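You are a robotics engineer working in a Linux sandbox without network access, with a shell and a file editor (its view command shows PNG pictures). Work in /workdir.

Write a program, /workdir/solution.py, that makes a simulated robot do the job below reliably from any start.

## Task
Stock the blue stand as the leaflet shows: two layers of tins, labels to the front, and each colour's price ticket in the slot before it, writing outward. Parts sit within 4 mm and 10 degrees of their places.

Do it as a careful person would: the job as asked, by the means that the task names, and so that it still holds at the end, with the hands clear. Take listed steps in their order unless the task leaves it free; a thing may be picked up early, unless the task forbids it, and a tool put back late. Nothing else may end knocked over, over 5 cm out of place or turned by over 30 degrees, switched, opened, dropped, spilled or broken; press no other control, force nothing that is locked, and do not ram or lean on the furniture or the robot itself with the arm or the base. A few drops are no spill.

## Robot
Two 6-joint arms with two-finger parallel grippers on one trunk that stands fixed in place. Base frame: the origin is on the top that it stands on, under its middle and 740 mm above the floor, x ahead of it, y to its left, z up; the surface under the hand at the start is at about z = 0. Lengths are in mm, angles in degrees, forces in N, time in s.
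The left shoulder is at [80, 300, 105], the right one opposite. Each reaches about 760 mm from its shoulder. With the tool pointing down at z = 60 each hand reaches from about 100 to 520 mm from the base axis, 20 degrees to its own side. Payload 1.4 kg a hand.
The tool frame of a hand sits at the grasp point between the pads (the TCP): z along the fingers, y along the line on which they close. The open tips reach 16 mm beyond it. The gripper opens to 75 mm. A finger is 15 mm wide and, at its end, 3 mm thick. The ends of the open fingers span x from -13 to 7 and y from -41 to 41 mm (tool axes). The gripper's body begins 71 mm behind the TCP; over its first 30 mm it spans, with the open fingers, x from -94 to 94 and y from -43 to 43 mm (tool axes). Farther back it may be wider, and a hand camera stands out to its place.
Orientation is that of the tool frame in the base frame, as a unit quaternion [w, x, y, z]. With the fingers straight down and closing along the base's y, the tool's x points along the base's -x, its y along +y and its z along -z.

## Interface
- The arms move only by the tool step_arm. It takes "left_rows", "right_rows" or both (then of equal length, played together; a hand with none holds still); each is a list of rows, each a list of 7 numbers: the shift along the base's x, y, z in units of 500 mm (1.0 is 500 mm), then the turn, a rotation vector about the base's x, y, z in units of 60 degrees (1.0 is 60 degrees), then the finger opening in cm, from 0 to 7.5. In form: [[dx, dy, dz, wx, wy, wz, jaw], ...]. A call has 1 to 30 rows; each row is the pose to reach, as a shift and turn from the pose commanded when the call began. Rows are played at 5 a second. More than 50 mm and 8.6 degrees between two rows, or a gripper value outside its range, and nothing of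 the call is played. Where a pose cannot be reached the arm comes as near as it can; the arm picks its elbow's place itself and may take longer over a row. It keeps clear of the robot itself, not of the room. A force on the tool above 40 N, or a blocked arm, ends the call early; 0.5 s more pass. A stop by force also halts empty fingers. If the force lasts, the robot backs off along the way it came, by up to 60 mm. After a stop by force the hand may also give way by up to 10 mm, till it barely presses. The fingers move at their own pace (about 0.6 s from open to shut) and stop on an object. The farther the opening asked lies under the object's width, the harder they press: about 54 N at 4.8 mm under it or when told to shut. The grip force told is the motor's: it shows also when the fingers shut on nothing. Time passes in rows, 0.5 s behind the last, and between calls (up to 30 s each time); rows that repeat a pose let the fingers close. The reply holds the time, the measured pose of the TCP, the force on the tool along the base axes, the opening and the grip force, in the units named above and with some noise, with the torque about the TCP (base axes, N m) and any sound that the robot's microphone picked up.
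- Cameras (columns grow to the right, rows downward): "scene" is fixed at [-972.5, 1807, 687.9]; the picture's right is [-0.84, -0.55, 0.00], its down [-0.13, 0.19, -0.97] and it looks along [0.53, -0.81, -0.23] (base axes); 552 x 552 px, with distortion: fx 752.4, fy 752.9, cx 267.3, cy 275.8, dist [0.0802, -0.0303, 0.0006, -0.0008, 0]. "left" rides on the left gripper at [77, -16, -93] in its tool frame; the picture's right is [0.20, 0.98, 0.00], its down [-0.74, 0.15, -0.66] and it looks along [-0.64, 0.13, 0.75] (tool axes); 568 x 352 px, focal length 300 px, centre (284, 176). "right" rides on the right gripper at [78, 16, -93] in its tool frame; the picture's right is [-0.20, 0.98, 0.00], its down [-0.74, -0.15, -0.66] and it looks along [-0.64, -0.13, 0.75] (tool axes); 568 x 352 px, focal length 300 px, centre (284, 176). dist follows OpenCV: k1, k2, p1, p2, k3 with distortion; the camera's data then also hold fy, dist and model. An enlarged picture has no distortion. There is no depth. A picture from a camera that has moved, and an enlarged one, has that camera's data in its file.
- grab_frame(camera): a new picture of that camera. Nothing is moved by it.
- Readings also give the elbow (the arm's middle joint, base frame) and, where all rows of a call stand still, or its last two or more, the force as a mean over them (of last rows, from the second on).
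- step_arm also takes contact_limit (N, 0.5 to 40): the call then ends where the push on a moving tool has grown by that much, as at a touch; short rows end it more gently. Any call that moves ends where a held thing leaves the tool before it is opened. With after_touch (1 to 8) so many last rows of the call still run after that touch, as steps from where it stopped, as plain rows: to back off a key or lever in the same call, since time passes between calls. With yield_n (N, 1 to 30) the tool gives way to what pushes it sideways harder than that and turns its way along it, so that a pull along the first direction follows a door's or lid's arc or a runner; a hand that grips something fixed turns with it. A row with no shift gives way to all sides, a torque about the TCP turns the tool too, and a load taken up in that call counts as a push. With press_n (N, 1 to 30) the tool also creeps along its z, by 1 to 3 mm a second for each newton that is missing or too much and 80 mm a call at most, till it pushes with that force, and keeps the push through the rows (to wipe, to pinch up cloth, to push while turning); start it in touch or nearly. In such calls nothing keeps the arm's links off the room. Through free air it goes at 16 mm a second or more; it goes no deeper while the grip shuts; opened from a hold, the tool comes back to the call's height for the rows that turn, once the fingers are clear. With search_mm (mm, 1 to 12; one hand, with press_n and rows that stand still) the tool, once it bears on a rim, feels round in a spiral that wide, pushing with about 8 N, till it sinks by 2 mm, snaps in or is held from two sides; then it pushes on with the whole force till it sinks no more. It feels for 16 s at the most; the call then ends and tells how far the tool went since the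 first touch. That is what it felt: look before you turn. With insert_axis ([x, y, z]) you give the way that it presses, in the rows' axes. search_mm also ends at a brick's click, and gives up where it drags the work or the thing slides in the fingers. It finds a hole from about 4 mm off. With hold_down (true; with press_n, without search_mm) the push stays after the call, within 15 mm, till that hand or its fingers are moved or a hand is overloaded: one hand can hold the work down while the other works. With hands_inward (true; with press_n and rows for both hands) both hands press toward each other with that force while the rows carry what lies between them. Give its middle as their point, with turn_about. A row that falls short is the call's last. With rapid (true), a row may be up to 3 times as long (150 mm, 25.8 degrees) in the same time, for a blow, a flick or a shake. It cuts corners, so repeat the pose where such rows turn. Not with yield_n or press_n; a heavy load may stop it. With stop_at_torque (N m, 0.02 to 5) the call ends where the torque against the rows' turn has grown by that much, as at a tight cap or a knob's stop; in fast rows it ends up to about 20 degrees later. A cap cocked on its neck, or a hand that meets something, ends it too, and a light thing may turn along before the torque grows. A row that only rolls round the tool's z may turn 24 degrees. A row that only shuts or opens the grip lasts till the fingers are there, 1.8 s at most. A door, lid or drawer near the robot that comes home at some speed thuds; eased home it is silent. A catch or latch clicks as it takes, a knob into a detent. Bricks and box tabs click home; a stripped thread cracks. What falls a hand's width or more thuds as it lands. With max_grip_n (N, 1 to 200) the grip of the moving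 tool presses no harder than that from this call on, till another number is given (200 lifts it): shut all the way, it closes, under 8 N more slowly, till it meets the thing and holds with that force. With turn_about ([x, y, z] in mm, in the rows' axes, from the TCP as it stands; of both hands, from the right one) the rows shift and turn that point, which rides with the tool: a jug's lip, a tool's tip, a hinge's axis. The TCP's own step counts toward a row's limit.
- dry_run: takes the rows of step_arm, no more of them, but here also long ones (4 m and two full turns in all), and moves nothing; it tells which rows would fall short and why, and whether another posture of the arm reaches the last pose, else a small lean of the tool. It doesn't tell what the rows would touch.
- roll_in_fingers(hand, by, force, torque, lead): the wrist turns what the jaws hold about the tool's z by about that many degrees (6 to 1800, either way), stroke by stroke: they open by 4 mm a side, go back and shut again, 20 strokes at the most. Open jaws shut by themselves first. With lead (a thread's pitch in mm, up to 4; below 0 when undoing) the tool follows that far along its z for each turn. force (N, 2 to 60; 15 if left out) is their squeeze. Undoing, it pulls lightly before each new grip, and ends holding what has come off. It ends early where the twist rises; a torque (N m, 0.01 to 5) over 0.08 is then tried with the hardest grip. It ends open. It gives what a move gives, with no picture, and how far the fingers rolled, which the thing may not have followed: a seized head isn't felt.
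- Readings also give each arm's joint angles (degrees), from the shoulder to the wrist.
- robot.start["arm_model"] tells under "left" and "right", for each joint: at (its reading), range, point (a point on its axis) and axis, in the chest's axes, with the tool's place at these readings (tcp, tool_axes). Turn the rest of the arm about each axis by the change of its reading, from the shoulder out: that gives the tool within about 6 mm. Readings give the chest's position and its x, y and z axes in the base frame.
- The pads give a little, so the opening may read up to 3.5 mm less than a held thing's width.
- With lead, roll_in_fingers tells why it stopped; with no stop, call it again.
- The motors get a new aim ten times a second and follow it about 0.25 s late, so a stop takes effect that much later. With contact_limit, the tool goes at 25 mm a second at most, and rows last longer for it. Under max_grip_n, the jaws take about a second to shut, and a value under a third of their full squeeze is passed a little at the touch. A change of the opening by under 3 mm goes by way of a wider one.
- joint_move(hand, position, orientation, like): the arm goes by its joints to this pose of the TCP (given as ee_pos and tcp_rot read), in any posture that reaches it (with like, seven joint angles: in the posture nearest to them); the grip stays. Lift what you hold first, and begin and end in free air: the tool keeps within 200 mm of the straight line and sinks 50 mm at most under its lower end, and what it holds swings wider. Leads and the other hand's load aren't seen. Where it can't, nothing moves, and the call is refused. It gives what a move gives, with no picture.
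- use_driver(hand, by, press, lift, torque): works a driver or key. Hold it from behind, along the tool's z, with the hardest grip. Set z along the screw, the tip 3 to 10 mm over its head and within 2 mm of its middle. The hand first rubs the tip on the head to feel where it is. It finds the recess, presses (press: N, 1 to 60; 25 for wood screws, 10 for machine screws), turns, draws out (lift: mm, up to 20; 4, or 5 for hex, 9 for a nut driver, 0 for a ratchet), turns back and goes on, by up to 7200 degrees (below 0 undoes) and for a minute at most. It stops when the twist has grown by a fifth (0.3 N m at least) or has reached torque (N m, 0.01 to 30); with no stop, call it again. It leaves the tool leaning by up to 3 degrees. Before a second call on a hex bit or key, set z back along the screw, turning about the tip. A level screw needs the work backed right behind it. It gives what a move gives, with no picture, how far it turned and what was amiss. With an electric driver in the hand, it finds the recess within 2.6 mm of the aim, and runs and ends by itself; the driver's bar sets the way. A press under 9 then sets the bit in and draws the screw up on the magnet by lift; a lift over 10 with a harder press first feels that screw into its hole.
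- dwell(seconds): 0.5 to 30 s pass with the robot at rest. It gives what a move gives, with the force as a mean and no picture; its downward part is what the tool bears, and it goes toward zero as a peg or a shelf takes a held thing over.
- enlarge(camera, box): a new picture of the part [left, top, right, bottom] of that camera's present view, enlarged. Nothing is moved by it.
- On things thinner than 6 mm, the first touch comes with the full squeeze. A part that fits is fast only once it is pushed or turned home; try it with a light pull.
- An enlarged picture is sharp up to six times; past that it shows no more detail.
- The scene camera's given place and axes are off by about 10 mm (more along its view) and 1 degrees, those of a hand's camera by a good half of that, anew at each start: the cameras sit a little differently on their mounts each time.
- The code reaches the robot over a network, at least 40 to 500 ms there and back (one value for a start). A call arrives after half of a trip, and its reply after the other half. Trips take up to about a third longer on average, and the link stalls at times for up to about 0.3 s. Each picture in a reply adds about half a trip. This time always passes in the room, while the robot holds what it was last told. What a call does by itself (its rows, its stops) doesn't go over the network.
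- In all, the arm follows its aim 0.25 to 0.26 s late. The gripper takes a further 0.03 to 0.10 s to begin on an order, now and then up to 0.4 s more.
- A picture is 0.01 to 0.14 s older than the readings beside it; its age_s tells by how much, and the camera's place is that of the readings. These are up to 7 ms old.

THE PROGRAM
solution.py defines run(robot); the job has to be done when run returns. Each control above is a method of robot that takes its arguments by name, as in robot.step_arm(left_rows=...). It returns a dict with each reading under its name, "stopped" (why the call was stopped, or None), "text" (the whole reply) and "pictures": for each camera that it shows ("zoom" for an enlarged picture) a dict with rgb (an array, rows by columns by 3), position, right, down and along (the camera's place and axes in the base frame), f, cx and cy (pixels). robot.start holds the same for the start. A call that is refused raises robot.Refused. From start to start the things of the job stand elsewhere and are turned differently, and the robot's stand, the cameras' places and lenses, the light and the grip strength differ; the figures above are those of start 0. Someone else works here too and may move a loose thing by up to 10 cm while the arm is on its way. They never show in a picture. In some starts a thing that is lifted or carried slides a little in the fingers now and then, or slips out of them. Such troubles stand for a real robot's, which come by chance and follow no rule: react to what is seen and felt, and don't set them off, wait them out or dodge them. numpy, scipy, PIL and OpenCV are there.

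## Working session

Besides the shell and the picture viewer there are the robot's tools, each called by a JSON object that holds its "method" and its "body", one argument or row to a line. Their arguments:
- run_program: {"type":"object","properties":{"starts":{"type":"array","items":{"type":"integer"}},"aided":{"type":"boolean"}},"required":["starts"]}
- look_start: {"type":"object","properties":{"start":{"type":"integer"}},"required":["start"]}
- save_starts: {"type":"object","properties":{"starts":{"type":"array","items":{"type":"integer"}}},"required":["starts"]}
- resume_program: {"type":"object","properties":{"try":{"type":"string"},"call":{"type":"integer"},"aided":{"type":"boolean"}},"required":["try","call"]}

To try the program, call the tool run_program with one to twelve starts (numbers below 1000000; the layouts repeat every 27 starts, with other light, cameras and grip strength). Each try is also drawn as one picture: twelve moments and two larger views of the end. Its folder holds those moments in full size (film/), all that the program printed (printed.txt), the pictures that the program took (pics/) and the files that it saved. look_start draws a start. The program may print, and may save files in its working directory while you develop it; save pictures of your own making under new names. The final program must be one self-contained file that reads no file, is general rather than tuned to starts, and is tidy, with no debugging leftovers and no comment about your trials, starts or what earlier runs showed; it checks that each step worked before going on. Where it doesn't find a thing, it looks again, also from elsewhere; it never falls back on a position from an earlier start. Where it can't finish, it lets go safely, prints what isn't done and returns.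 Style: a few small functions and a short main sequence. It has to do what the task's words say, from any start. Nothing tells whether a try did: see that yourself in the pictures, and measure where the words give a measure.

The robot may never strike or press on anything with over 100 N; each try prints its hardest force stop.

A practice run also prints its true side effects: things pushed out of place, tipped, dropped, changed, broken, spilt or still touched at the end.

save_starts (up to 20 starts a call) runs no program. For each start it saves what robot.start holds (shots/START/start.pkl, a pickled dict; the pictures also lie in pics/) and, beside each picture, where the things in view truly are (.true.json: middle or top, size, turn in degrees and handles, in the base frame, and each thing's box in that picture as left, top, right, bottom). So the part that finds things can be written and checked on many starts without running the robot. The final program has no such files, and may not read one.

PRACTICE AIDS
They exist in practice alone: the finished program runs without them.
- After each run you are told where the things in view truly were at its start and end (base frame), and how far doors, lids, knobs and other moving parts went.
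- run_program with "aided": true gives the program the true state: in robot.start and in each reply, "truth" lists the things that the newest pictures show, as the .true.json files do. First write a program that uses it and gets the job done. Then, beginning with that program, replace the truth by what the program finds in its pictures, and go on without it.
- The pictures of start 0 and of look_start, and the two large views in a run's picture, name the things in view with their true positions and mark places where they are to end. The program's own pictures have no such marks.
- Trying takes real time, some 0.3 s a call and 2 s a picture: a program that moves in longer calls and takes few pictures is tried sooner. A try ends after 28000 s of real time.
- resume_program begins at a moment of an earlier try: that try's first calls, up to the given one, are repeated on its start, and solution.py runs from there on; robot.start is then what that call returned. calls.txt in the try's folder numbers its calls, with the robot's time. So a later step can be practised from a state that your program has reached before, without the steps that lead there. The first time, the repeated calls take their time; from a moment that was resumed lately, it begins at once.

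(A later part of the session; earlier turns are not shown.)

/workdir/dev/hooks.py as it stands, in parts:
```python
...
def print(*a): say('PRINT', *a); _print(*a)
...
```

View /workdir/dev/a.png

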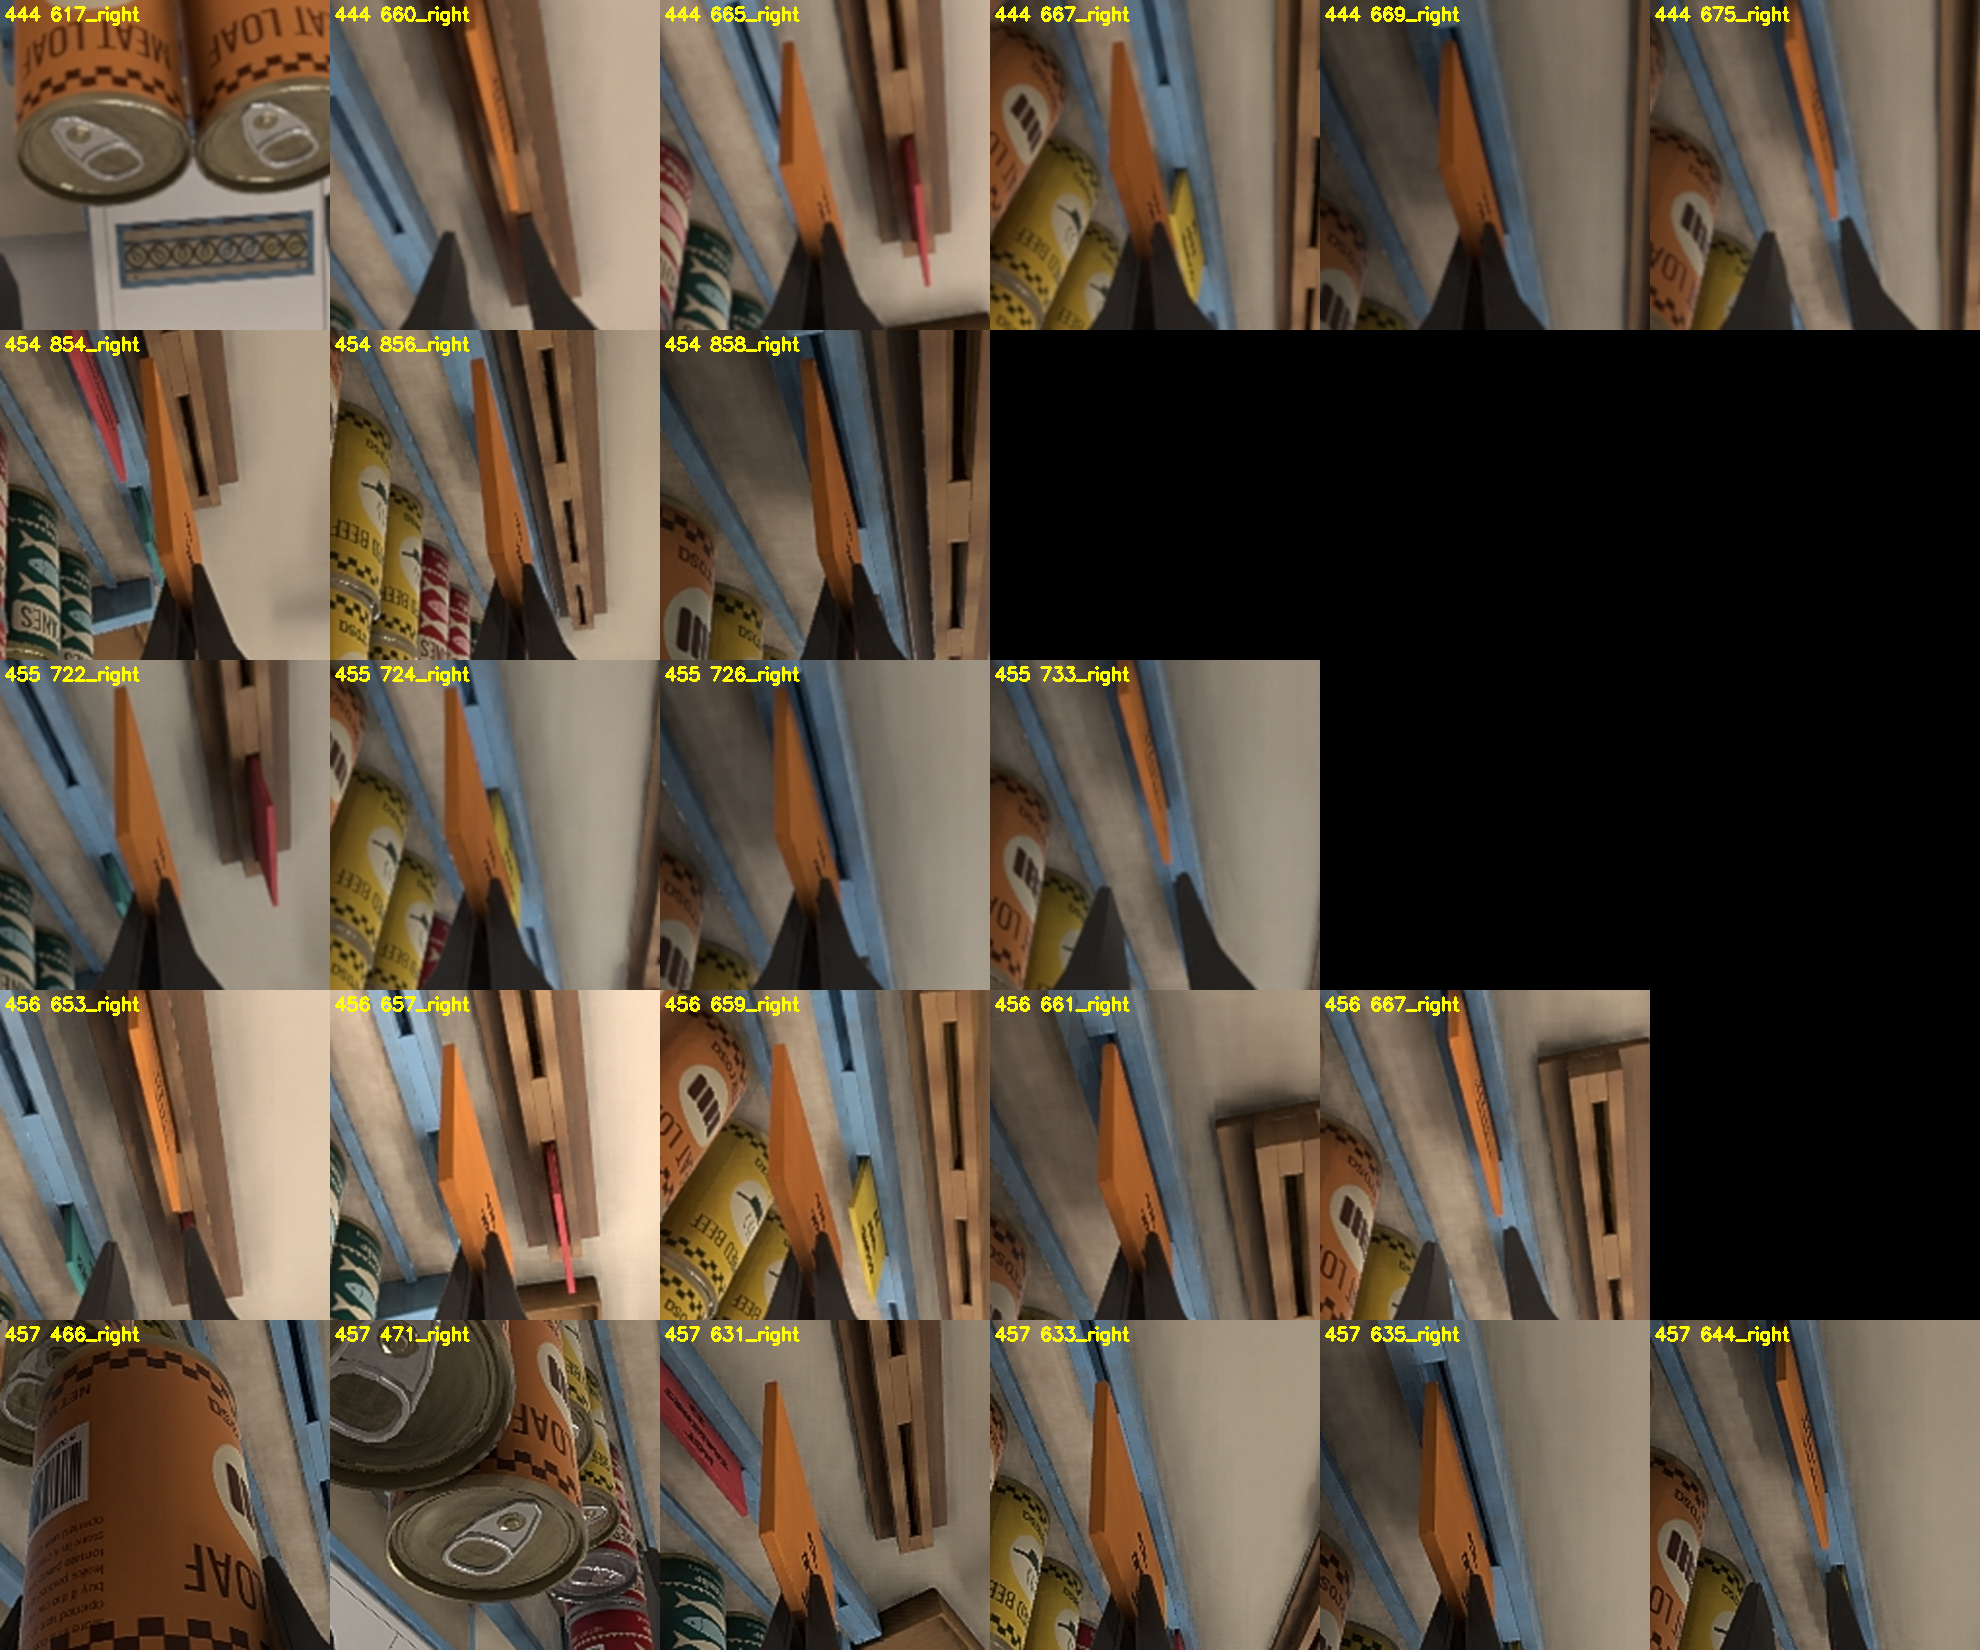

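```bash
cd /workdir; cat > dev/sheet.py <<'E'
import sys,glob,os,cv2,numpy as np
out,d,a,b,n=sys.argv[1],sys.argv[2],int(sys.argv[3]),int(sys.argv[4]),int(sys.argv[5])
fs=sorted(glob.glob(d+'/pics/*.png'),key=lambda f:int(os.path.basename(f).split('_')[0]))
fs=[f for f in fs if a<=int(os.path.basename(f).split('_')[0])<=b]
w=2000//n;h=int(w*.62);ims=[]
for f in fs:
    im=cv2.resize(cv2.imread(f),(w,h),interpolation=cv2.INTER_AREA);cv2.putText(im,os.path.basename(f)[:5],(2,14),0,.5,(0,255,255),2);ims.append(im)
ims+=[np.zeros((h,w,3),np.uint8)]*(-len(ims)%n)
cv2.imwrite(out,np.vstack([np.hstack(ims[i:i+n]) for i in range(0,len(ims),n)]));print(len(fs))
E
python3 dev/sheet.py dev/a.png runs/032_start450 0 900 13; grep -n "def attempt" -A28 solution.py; grep -n "in the way" -B14 -A3 solution.py | head -60; for s in 438; do awk '{print $4}' runs/032_start$s/calls.txt | sort | uniq -c; done
```

```text
236
1117:    def attempt(self, step, *arguments):
1118-        """Do a step and tell whether it went well; if not, get the hands into free air."""
1119-        try:
1120-            step(*arguments)
1121-            return True
1122-        except Trouble as trouble:
1123-            print('%s: %s' % (step.__name__, trouble))
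1124-        for arm in self.arms:
1125-            if len(arm.way_out) and not arm.lost:
1126-                arm.shun(arm.way_out[0])
1127-            with suppress(Trouble):
1128-                arm.set_jaw(arm.jaw or (0 if arm.held else arm.opening))
1129-                arm.withdraw()
1130-        return False
1131-
1132-    def go(self, arm, angles, things):
1133-        """Move one arm; the other is parked first."""
1134-        for other in self.arms:
1135-            if other is not arm and not other.parked:
1136-                travel(other, PARKED, things)
1137-        travel(arm, angles, things)
1138-
1139-    def discover(self, picture, levels):
1140-        """Add the things in the picture that are not known yet: tins at these levels, and tickets."""
1141-        lids = [Tin(None, T) for z in levels for T in find_lids(picture, z + TIN_HALF)
1142-                if on_stand(T) == (z > LEVELS[0]) and abs(T[1, 3]) < 530]
1143-        lids = list(filter(self.new, lids))
1144-        for guess in filter(self.new, lids + find_tickets(picture)):
1145-            thing = guess.read(picture, blockers(picture, self.things + lids, guess))
903-            self.play(angles[1:] - self.error(angles[1:], self.load, self.params) + lead)
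904-            if not touching:
905-                self.aim = self.reading + lead[-1] + np.clip((self.aim - self.reading - lead[-1]) / 2, -.1 * DEG, .1 * DEG)
906-            if norm((self.tool - links(self.base, angles[-1])[-1])[:3, 3]) > 40:
907-                raise Trouble('the arm is held back')
908-
909-    def move(self, T, pace, touching=False):
910-        self.follow(joints(self.base, T), pace, touching)
911-
912-    def settle(self, T, within):
913-        """Bring the TCP this near to a place that it has been sent to."""
914-        for _ in range(3):
915-            miss = norm((self.tool - T)[:3, 3])
916-            if miss > 8:
917:                raise Trouble('something is in the way')
918-            if miss > within:
919-                self.move(T, 4)
920-
    178 grab_frame
    446 step_arm
```

View /workdir/dev/a.png

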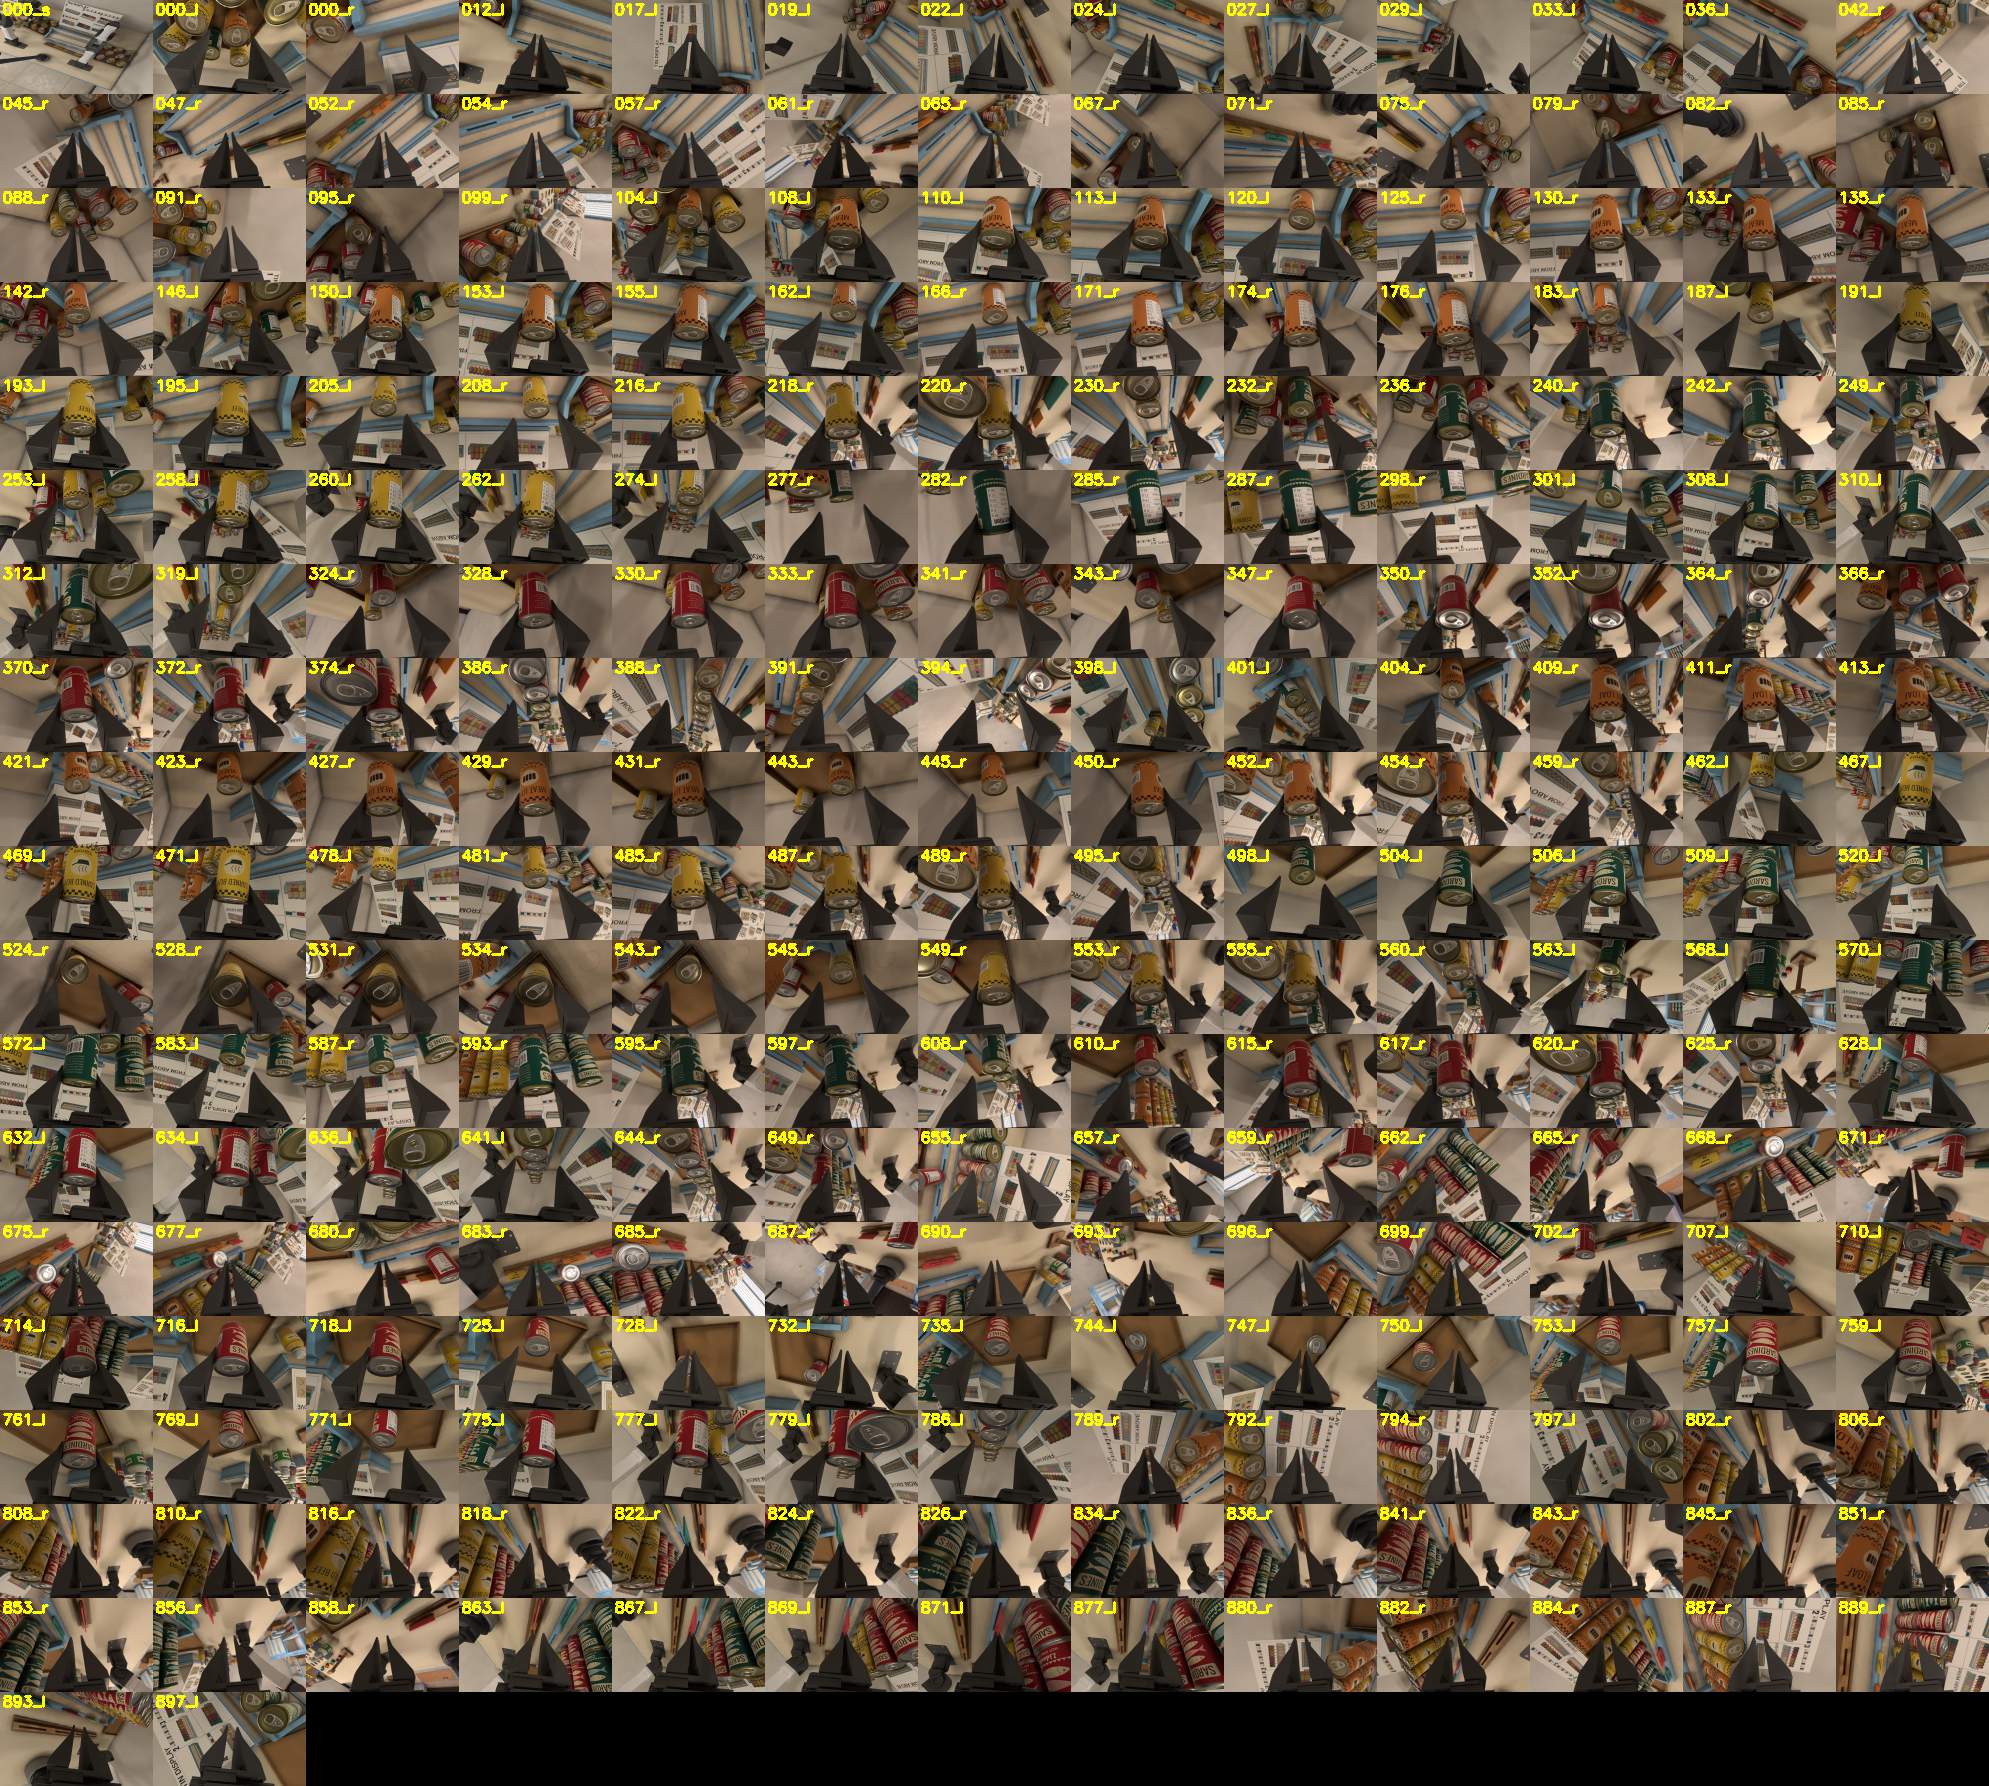

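```bash
cd /workdir; python3 dev/sheet.py dev/a.png runs/032_start450 641 753 6; python3 dev/sheet.py dev/b.png runs/032_start455 99 720 13; python3 dev/sheet.py dev/c.png runs/032_start438 95 640 13
```

```text
34
163
142
```

View /workdir/dev/a.png

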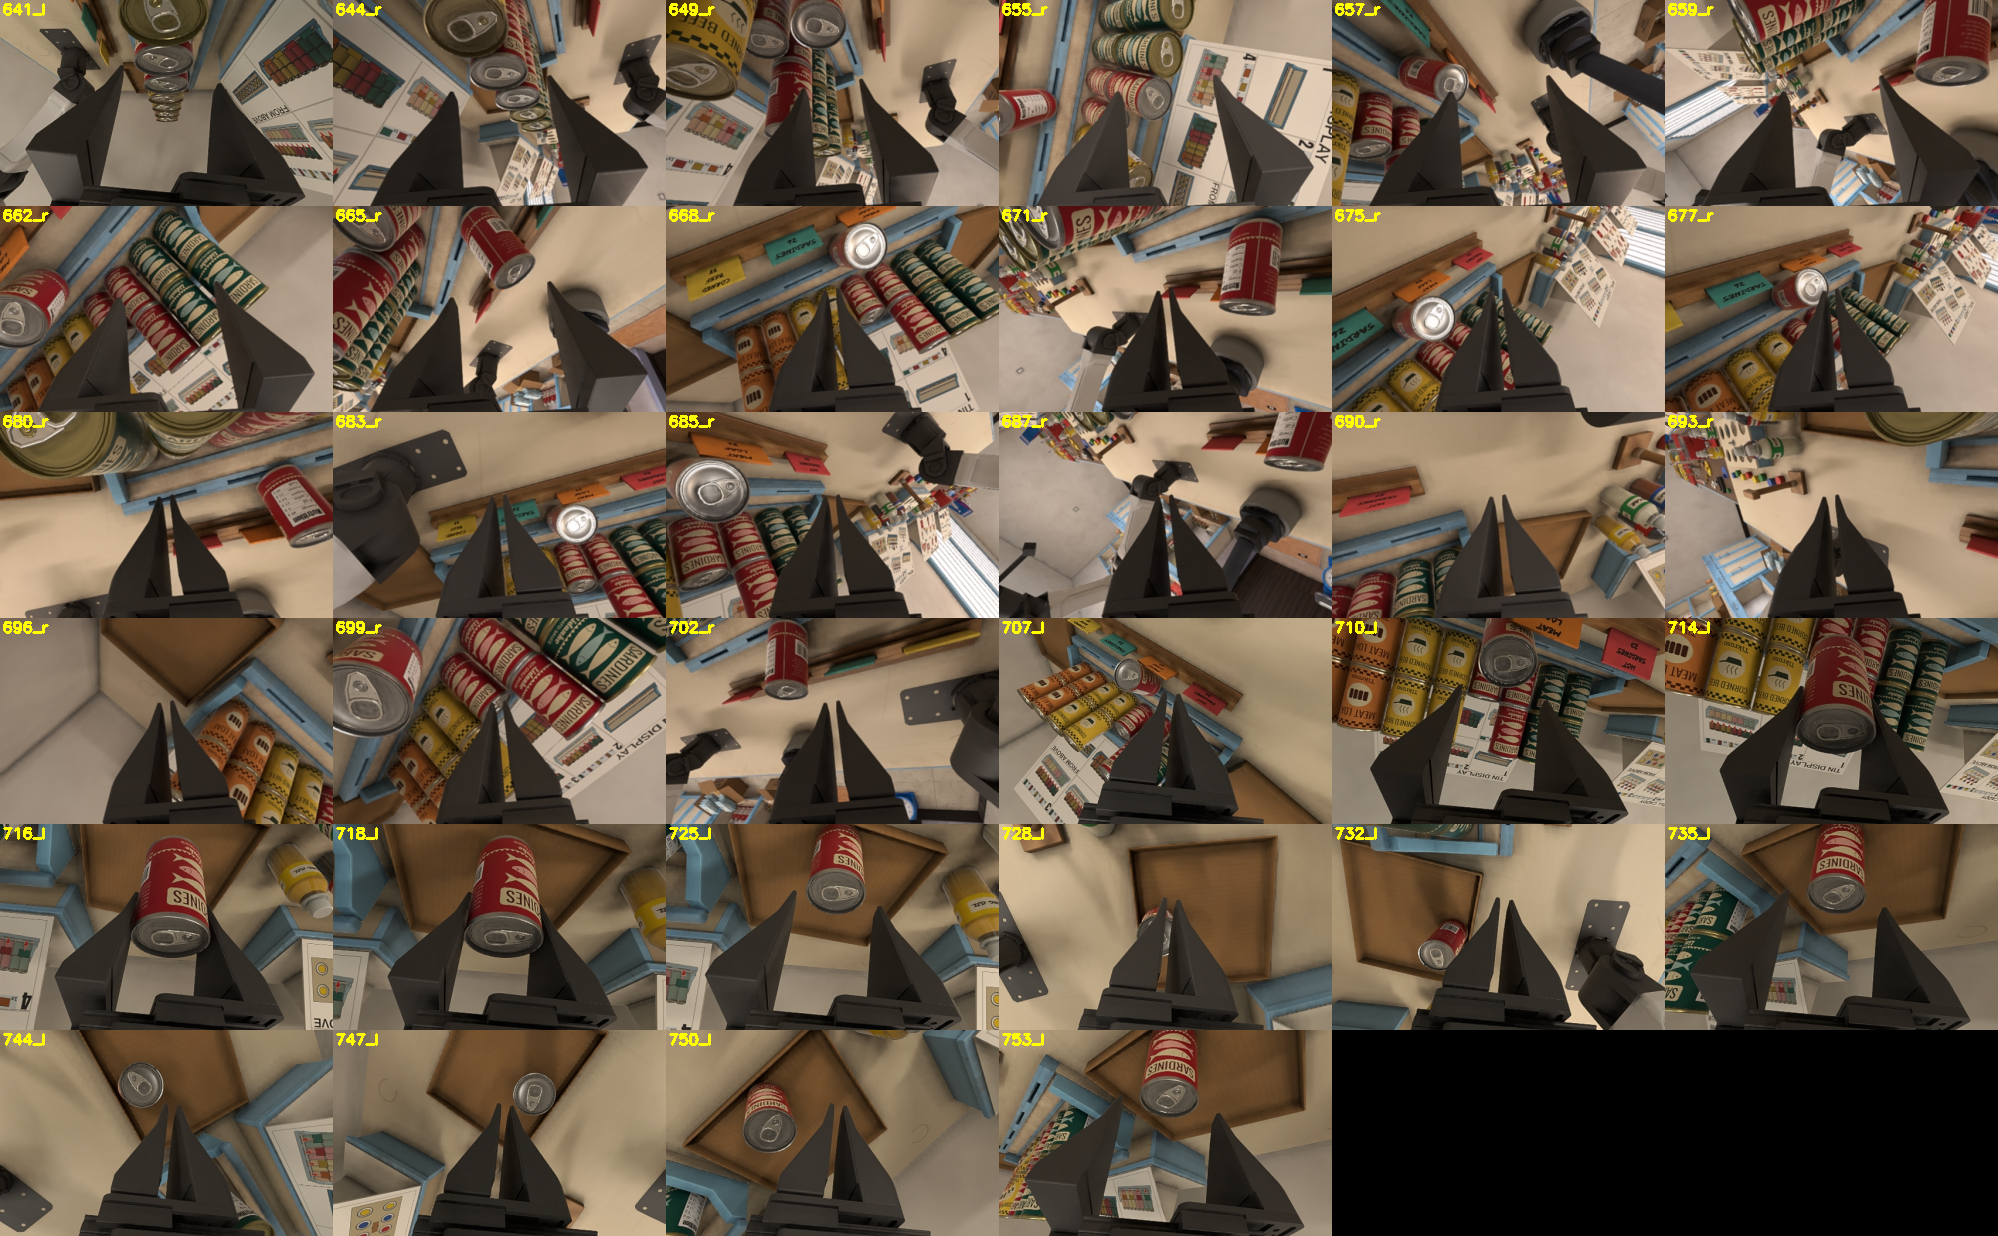

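View /workdir/dev/b.png

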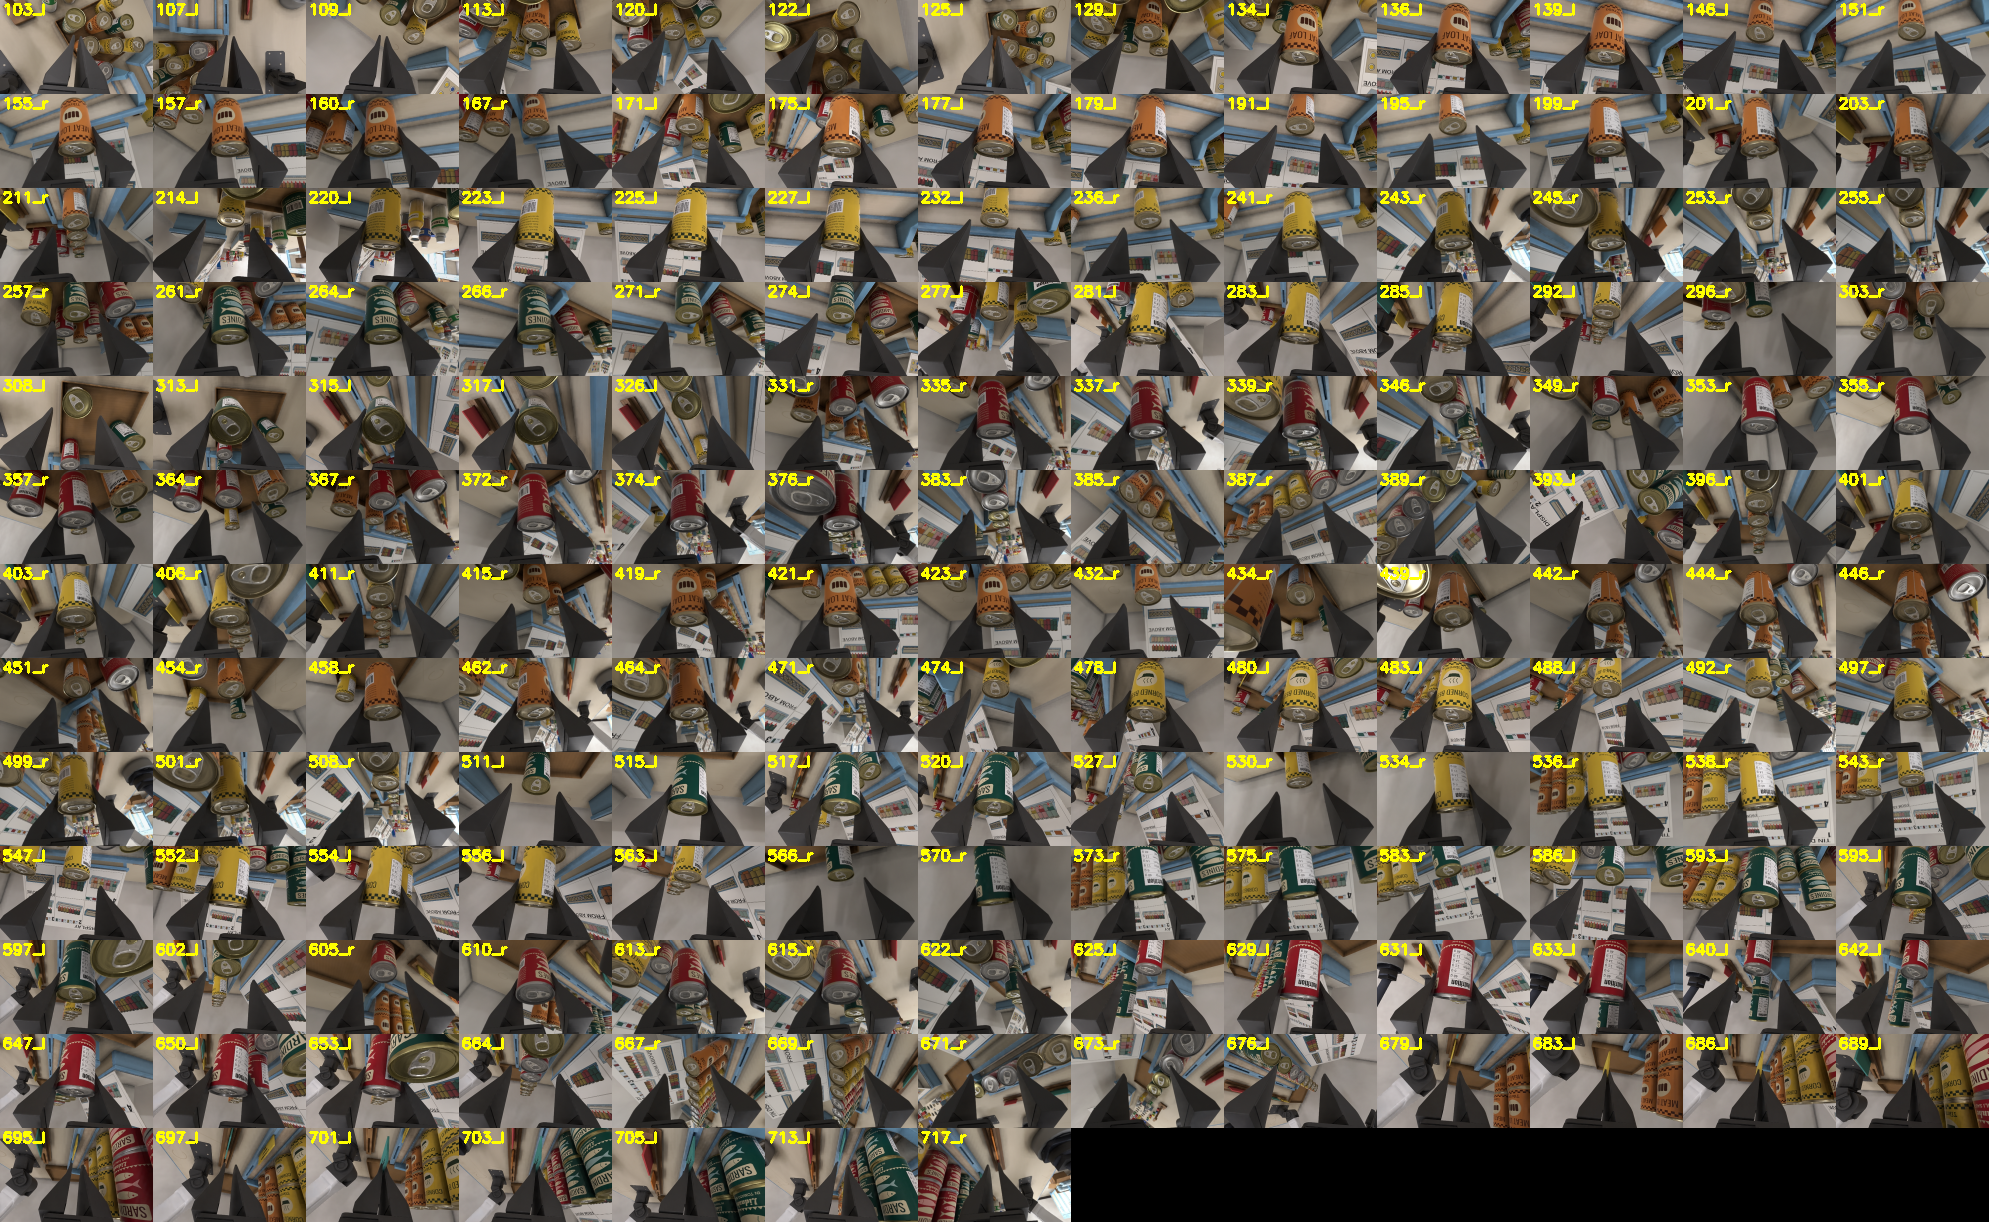

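View /workdir/dev/c.png

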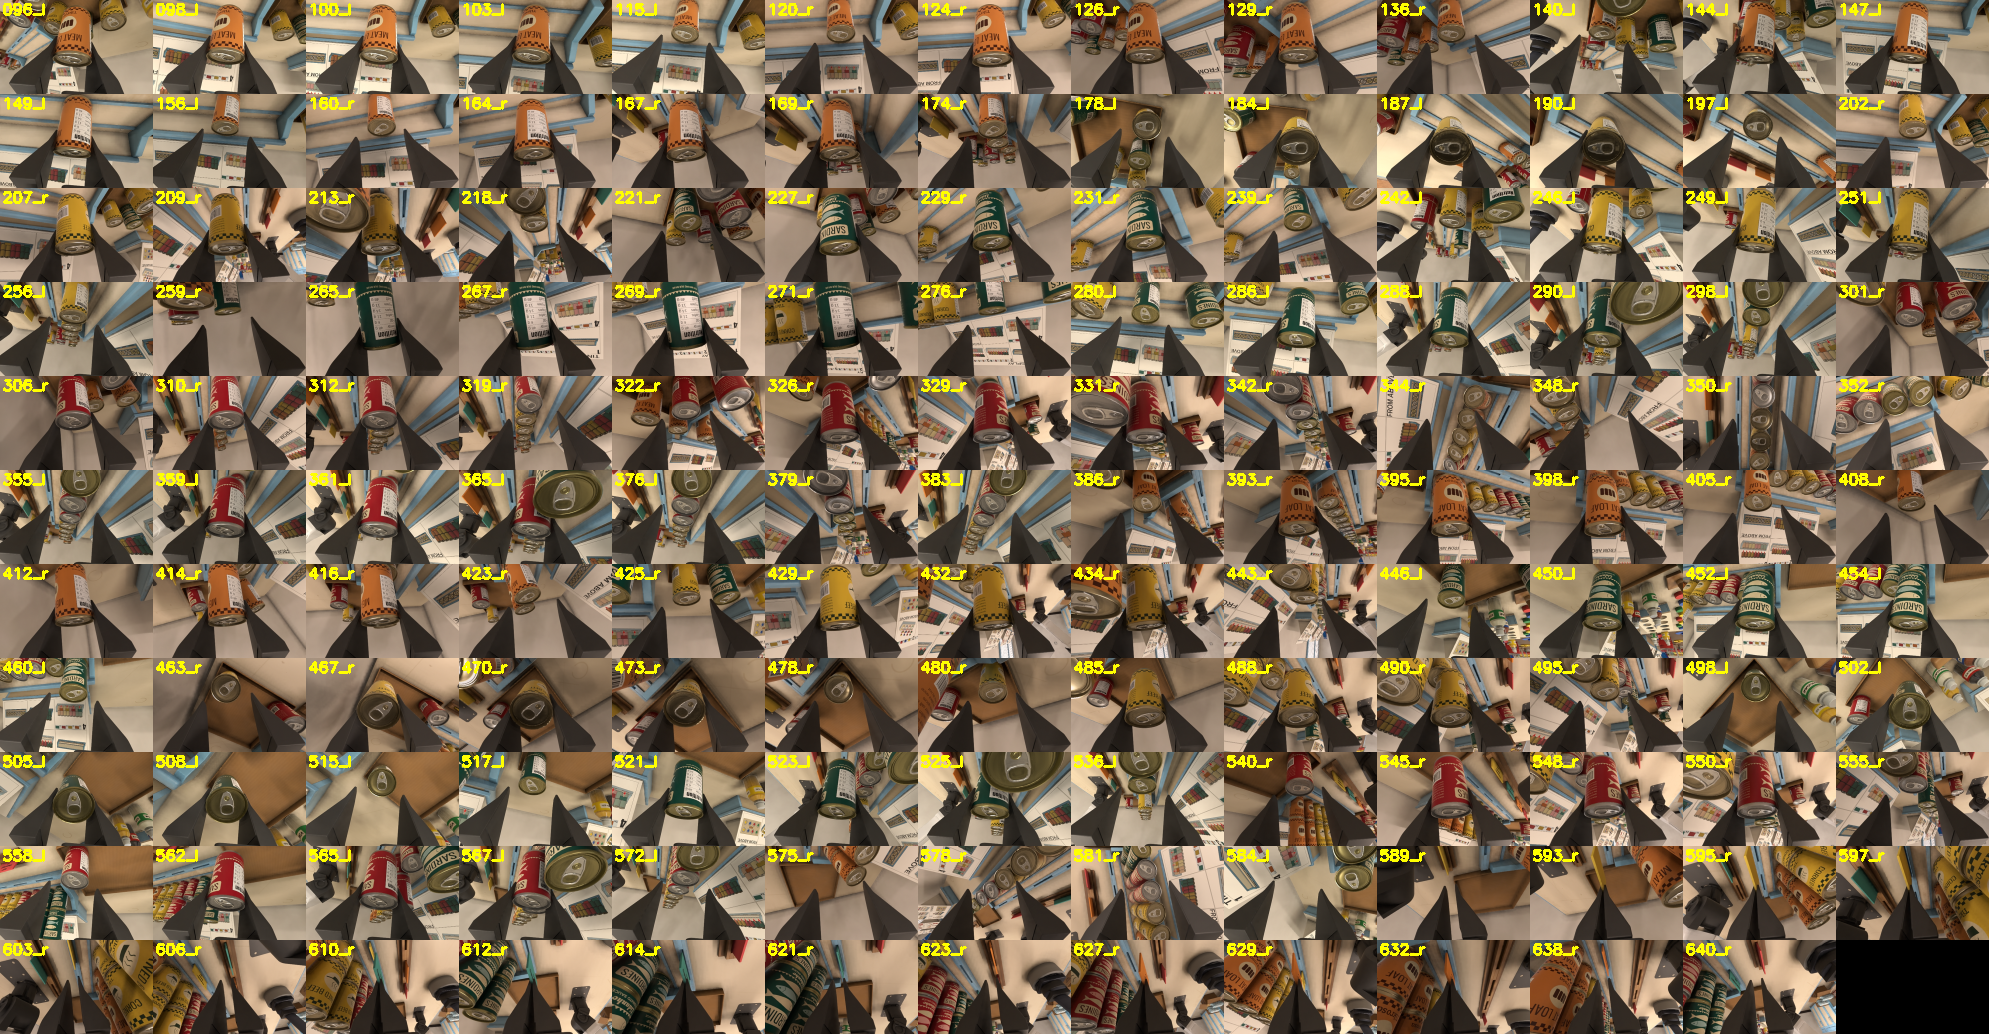

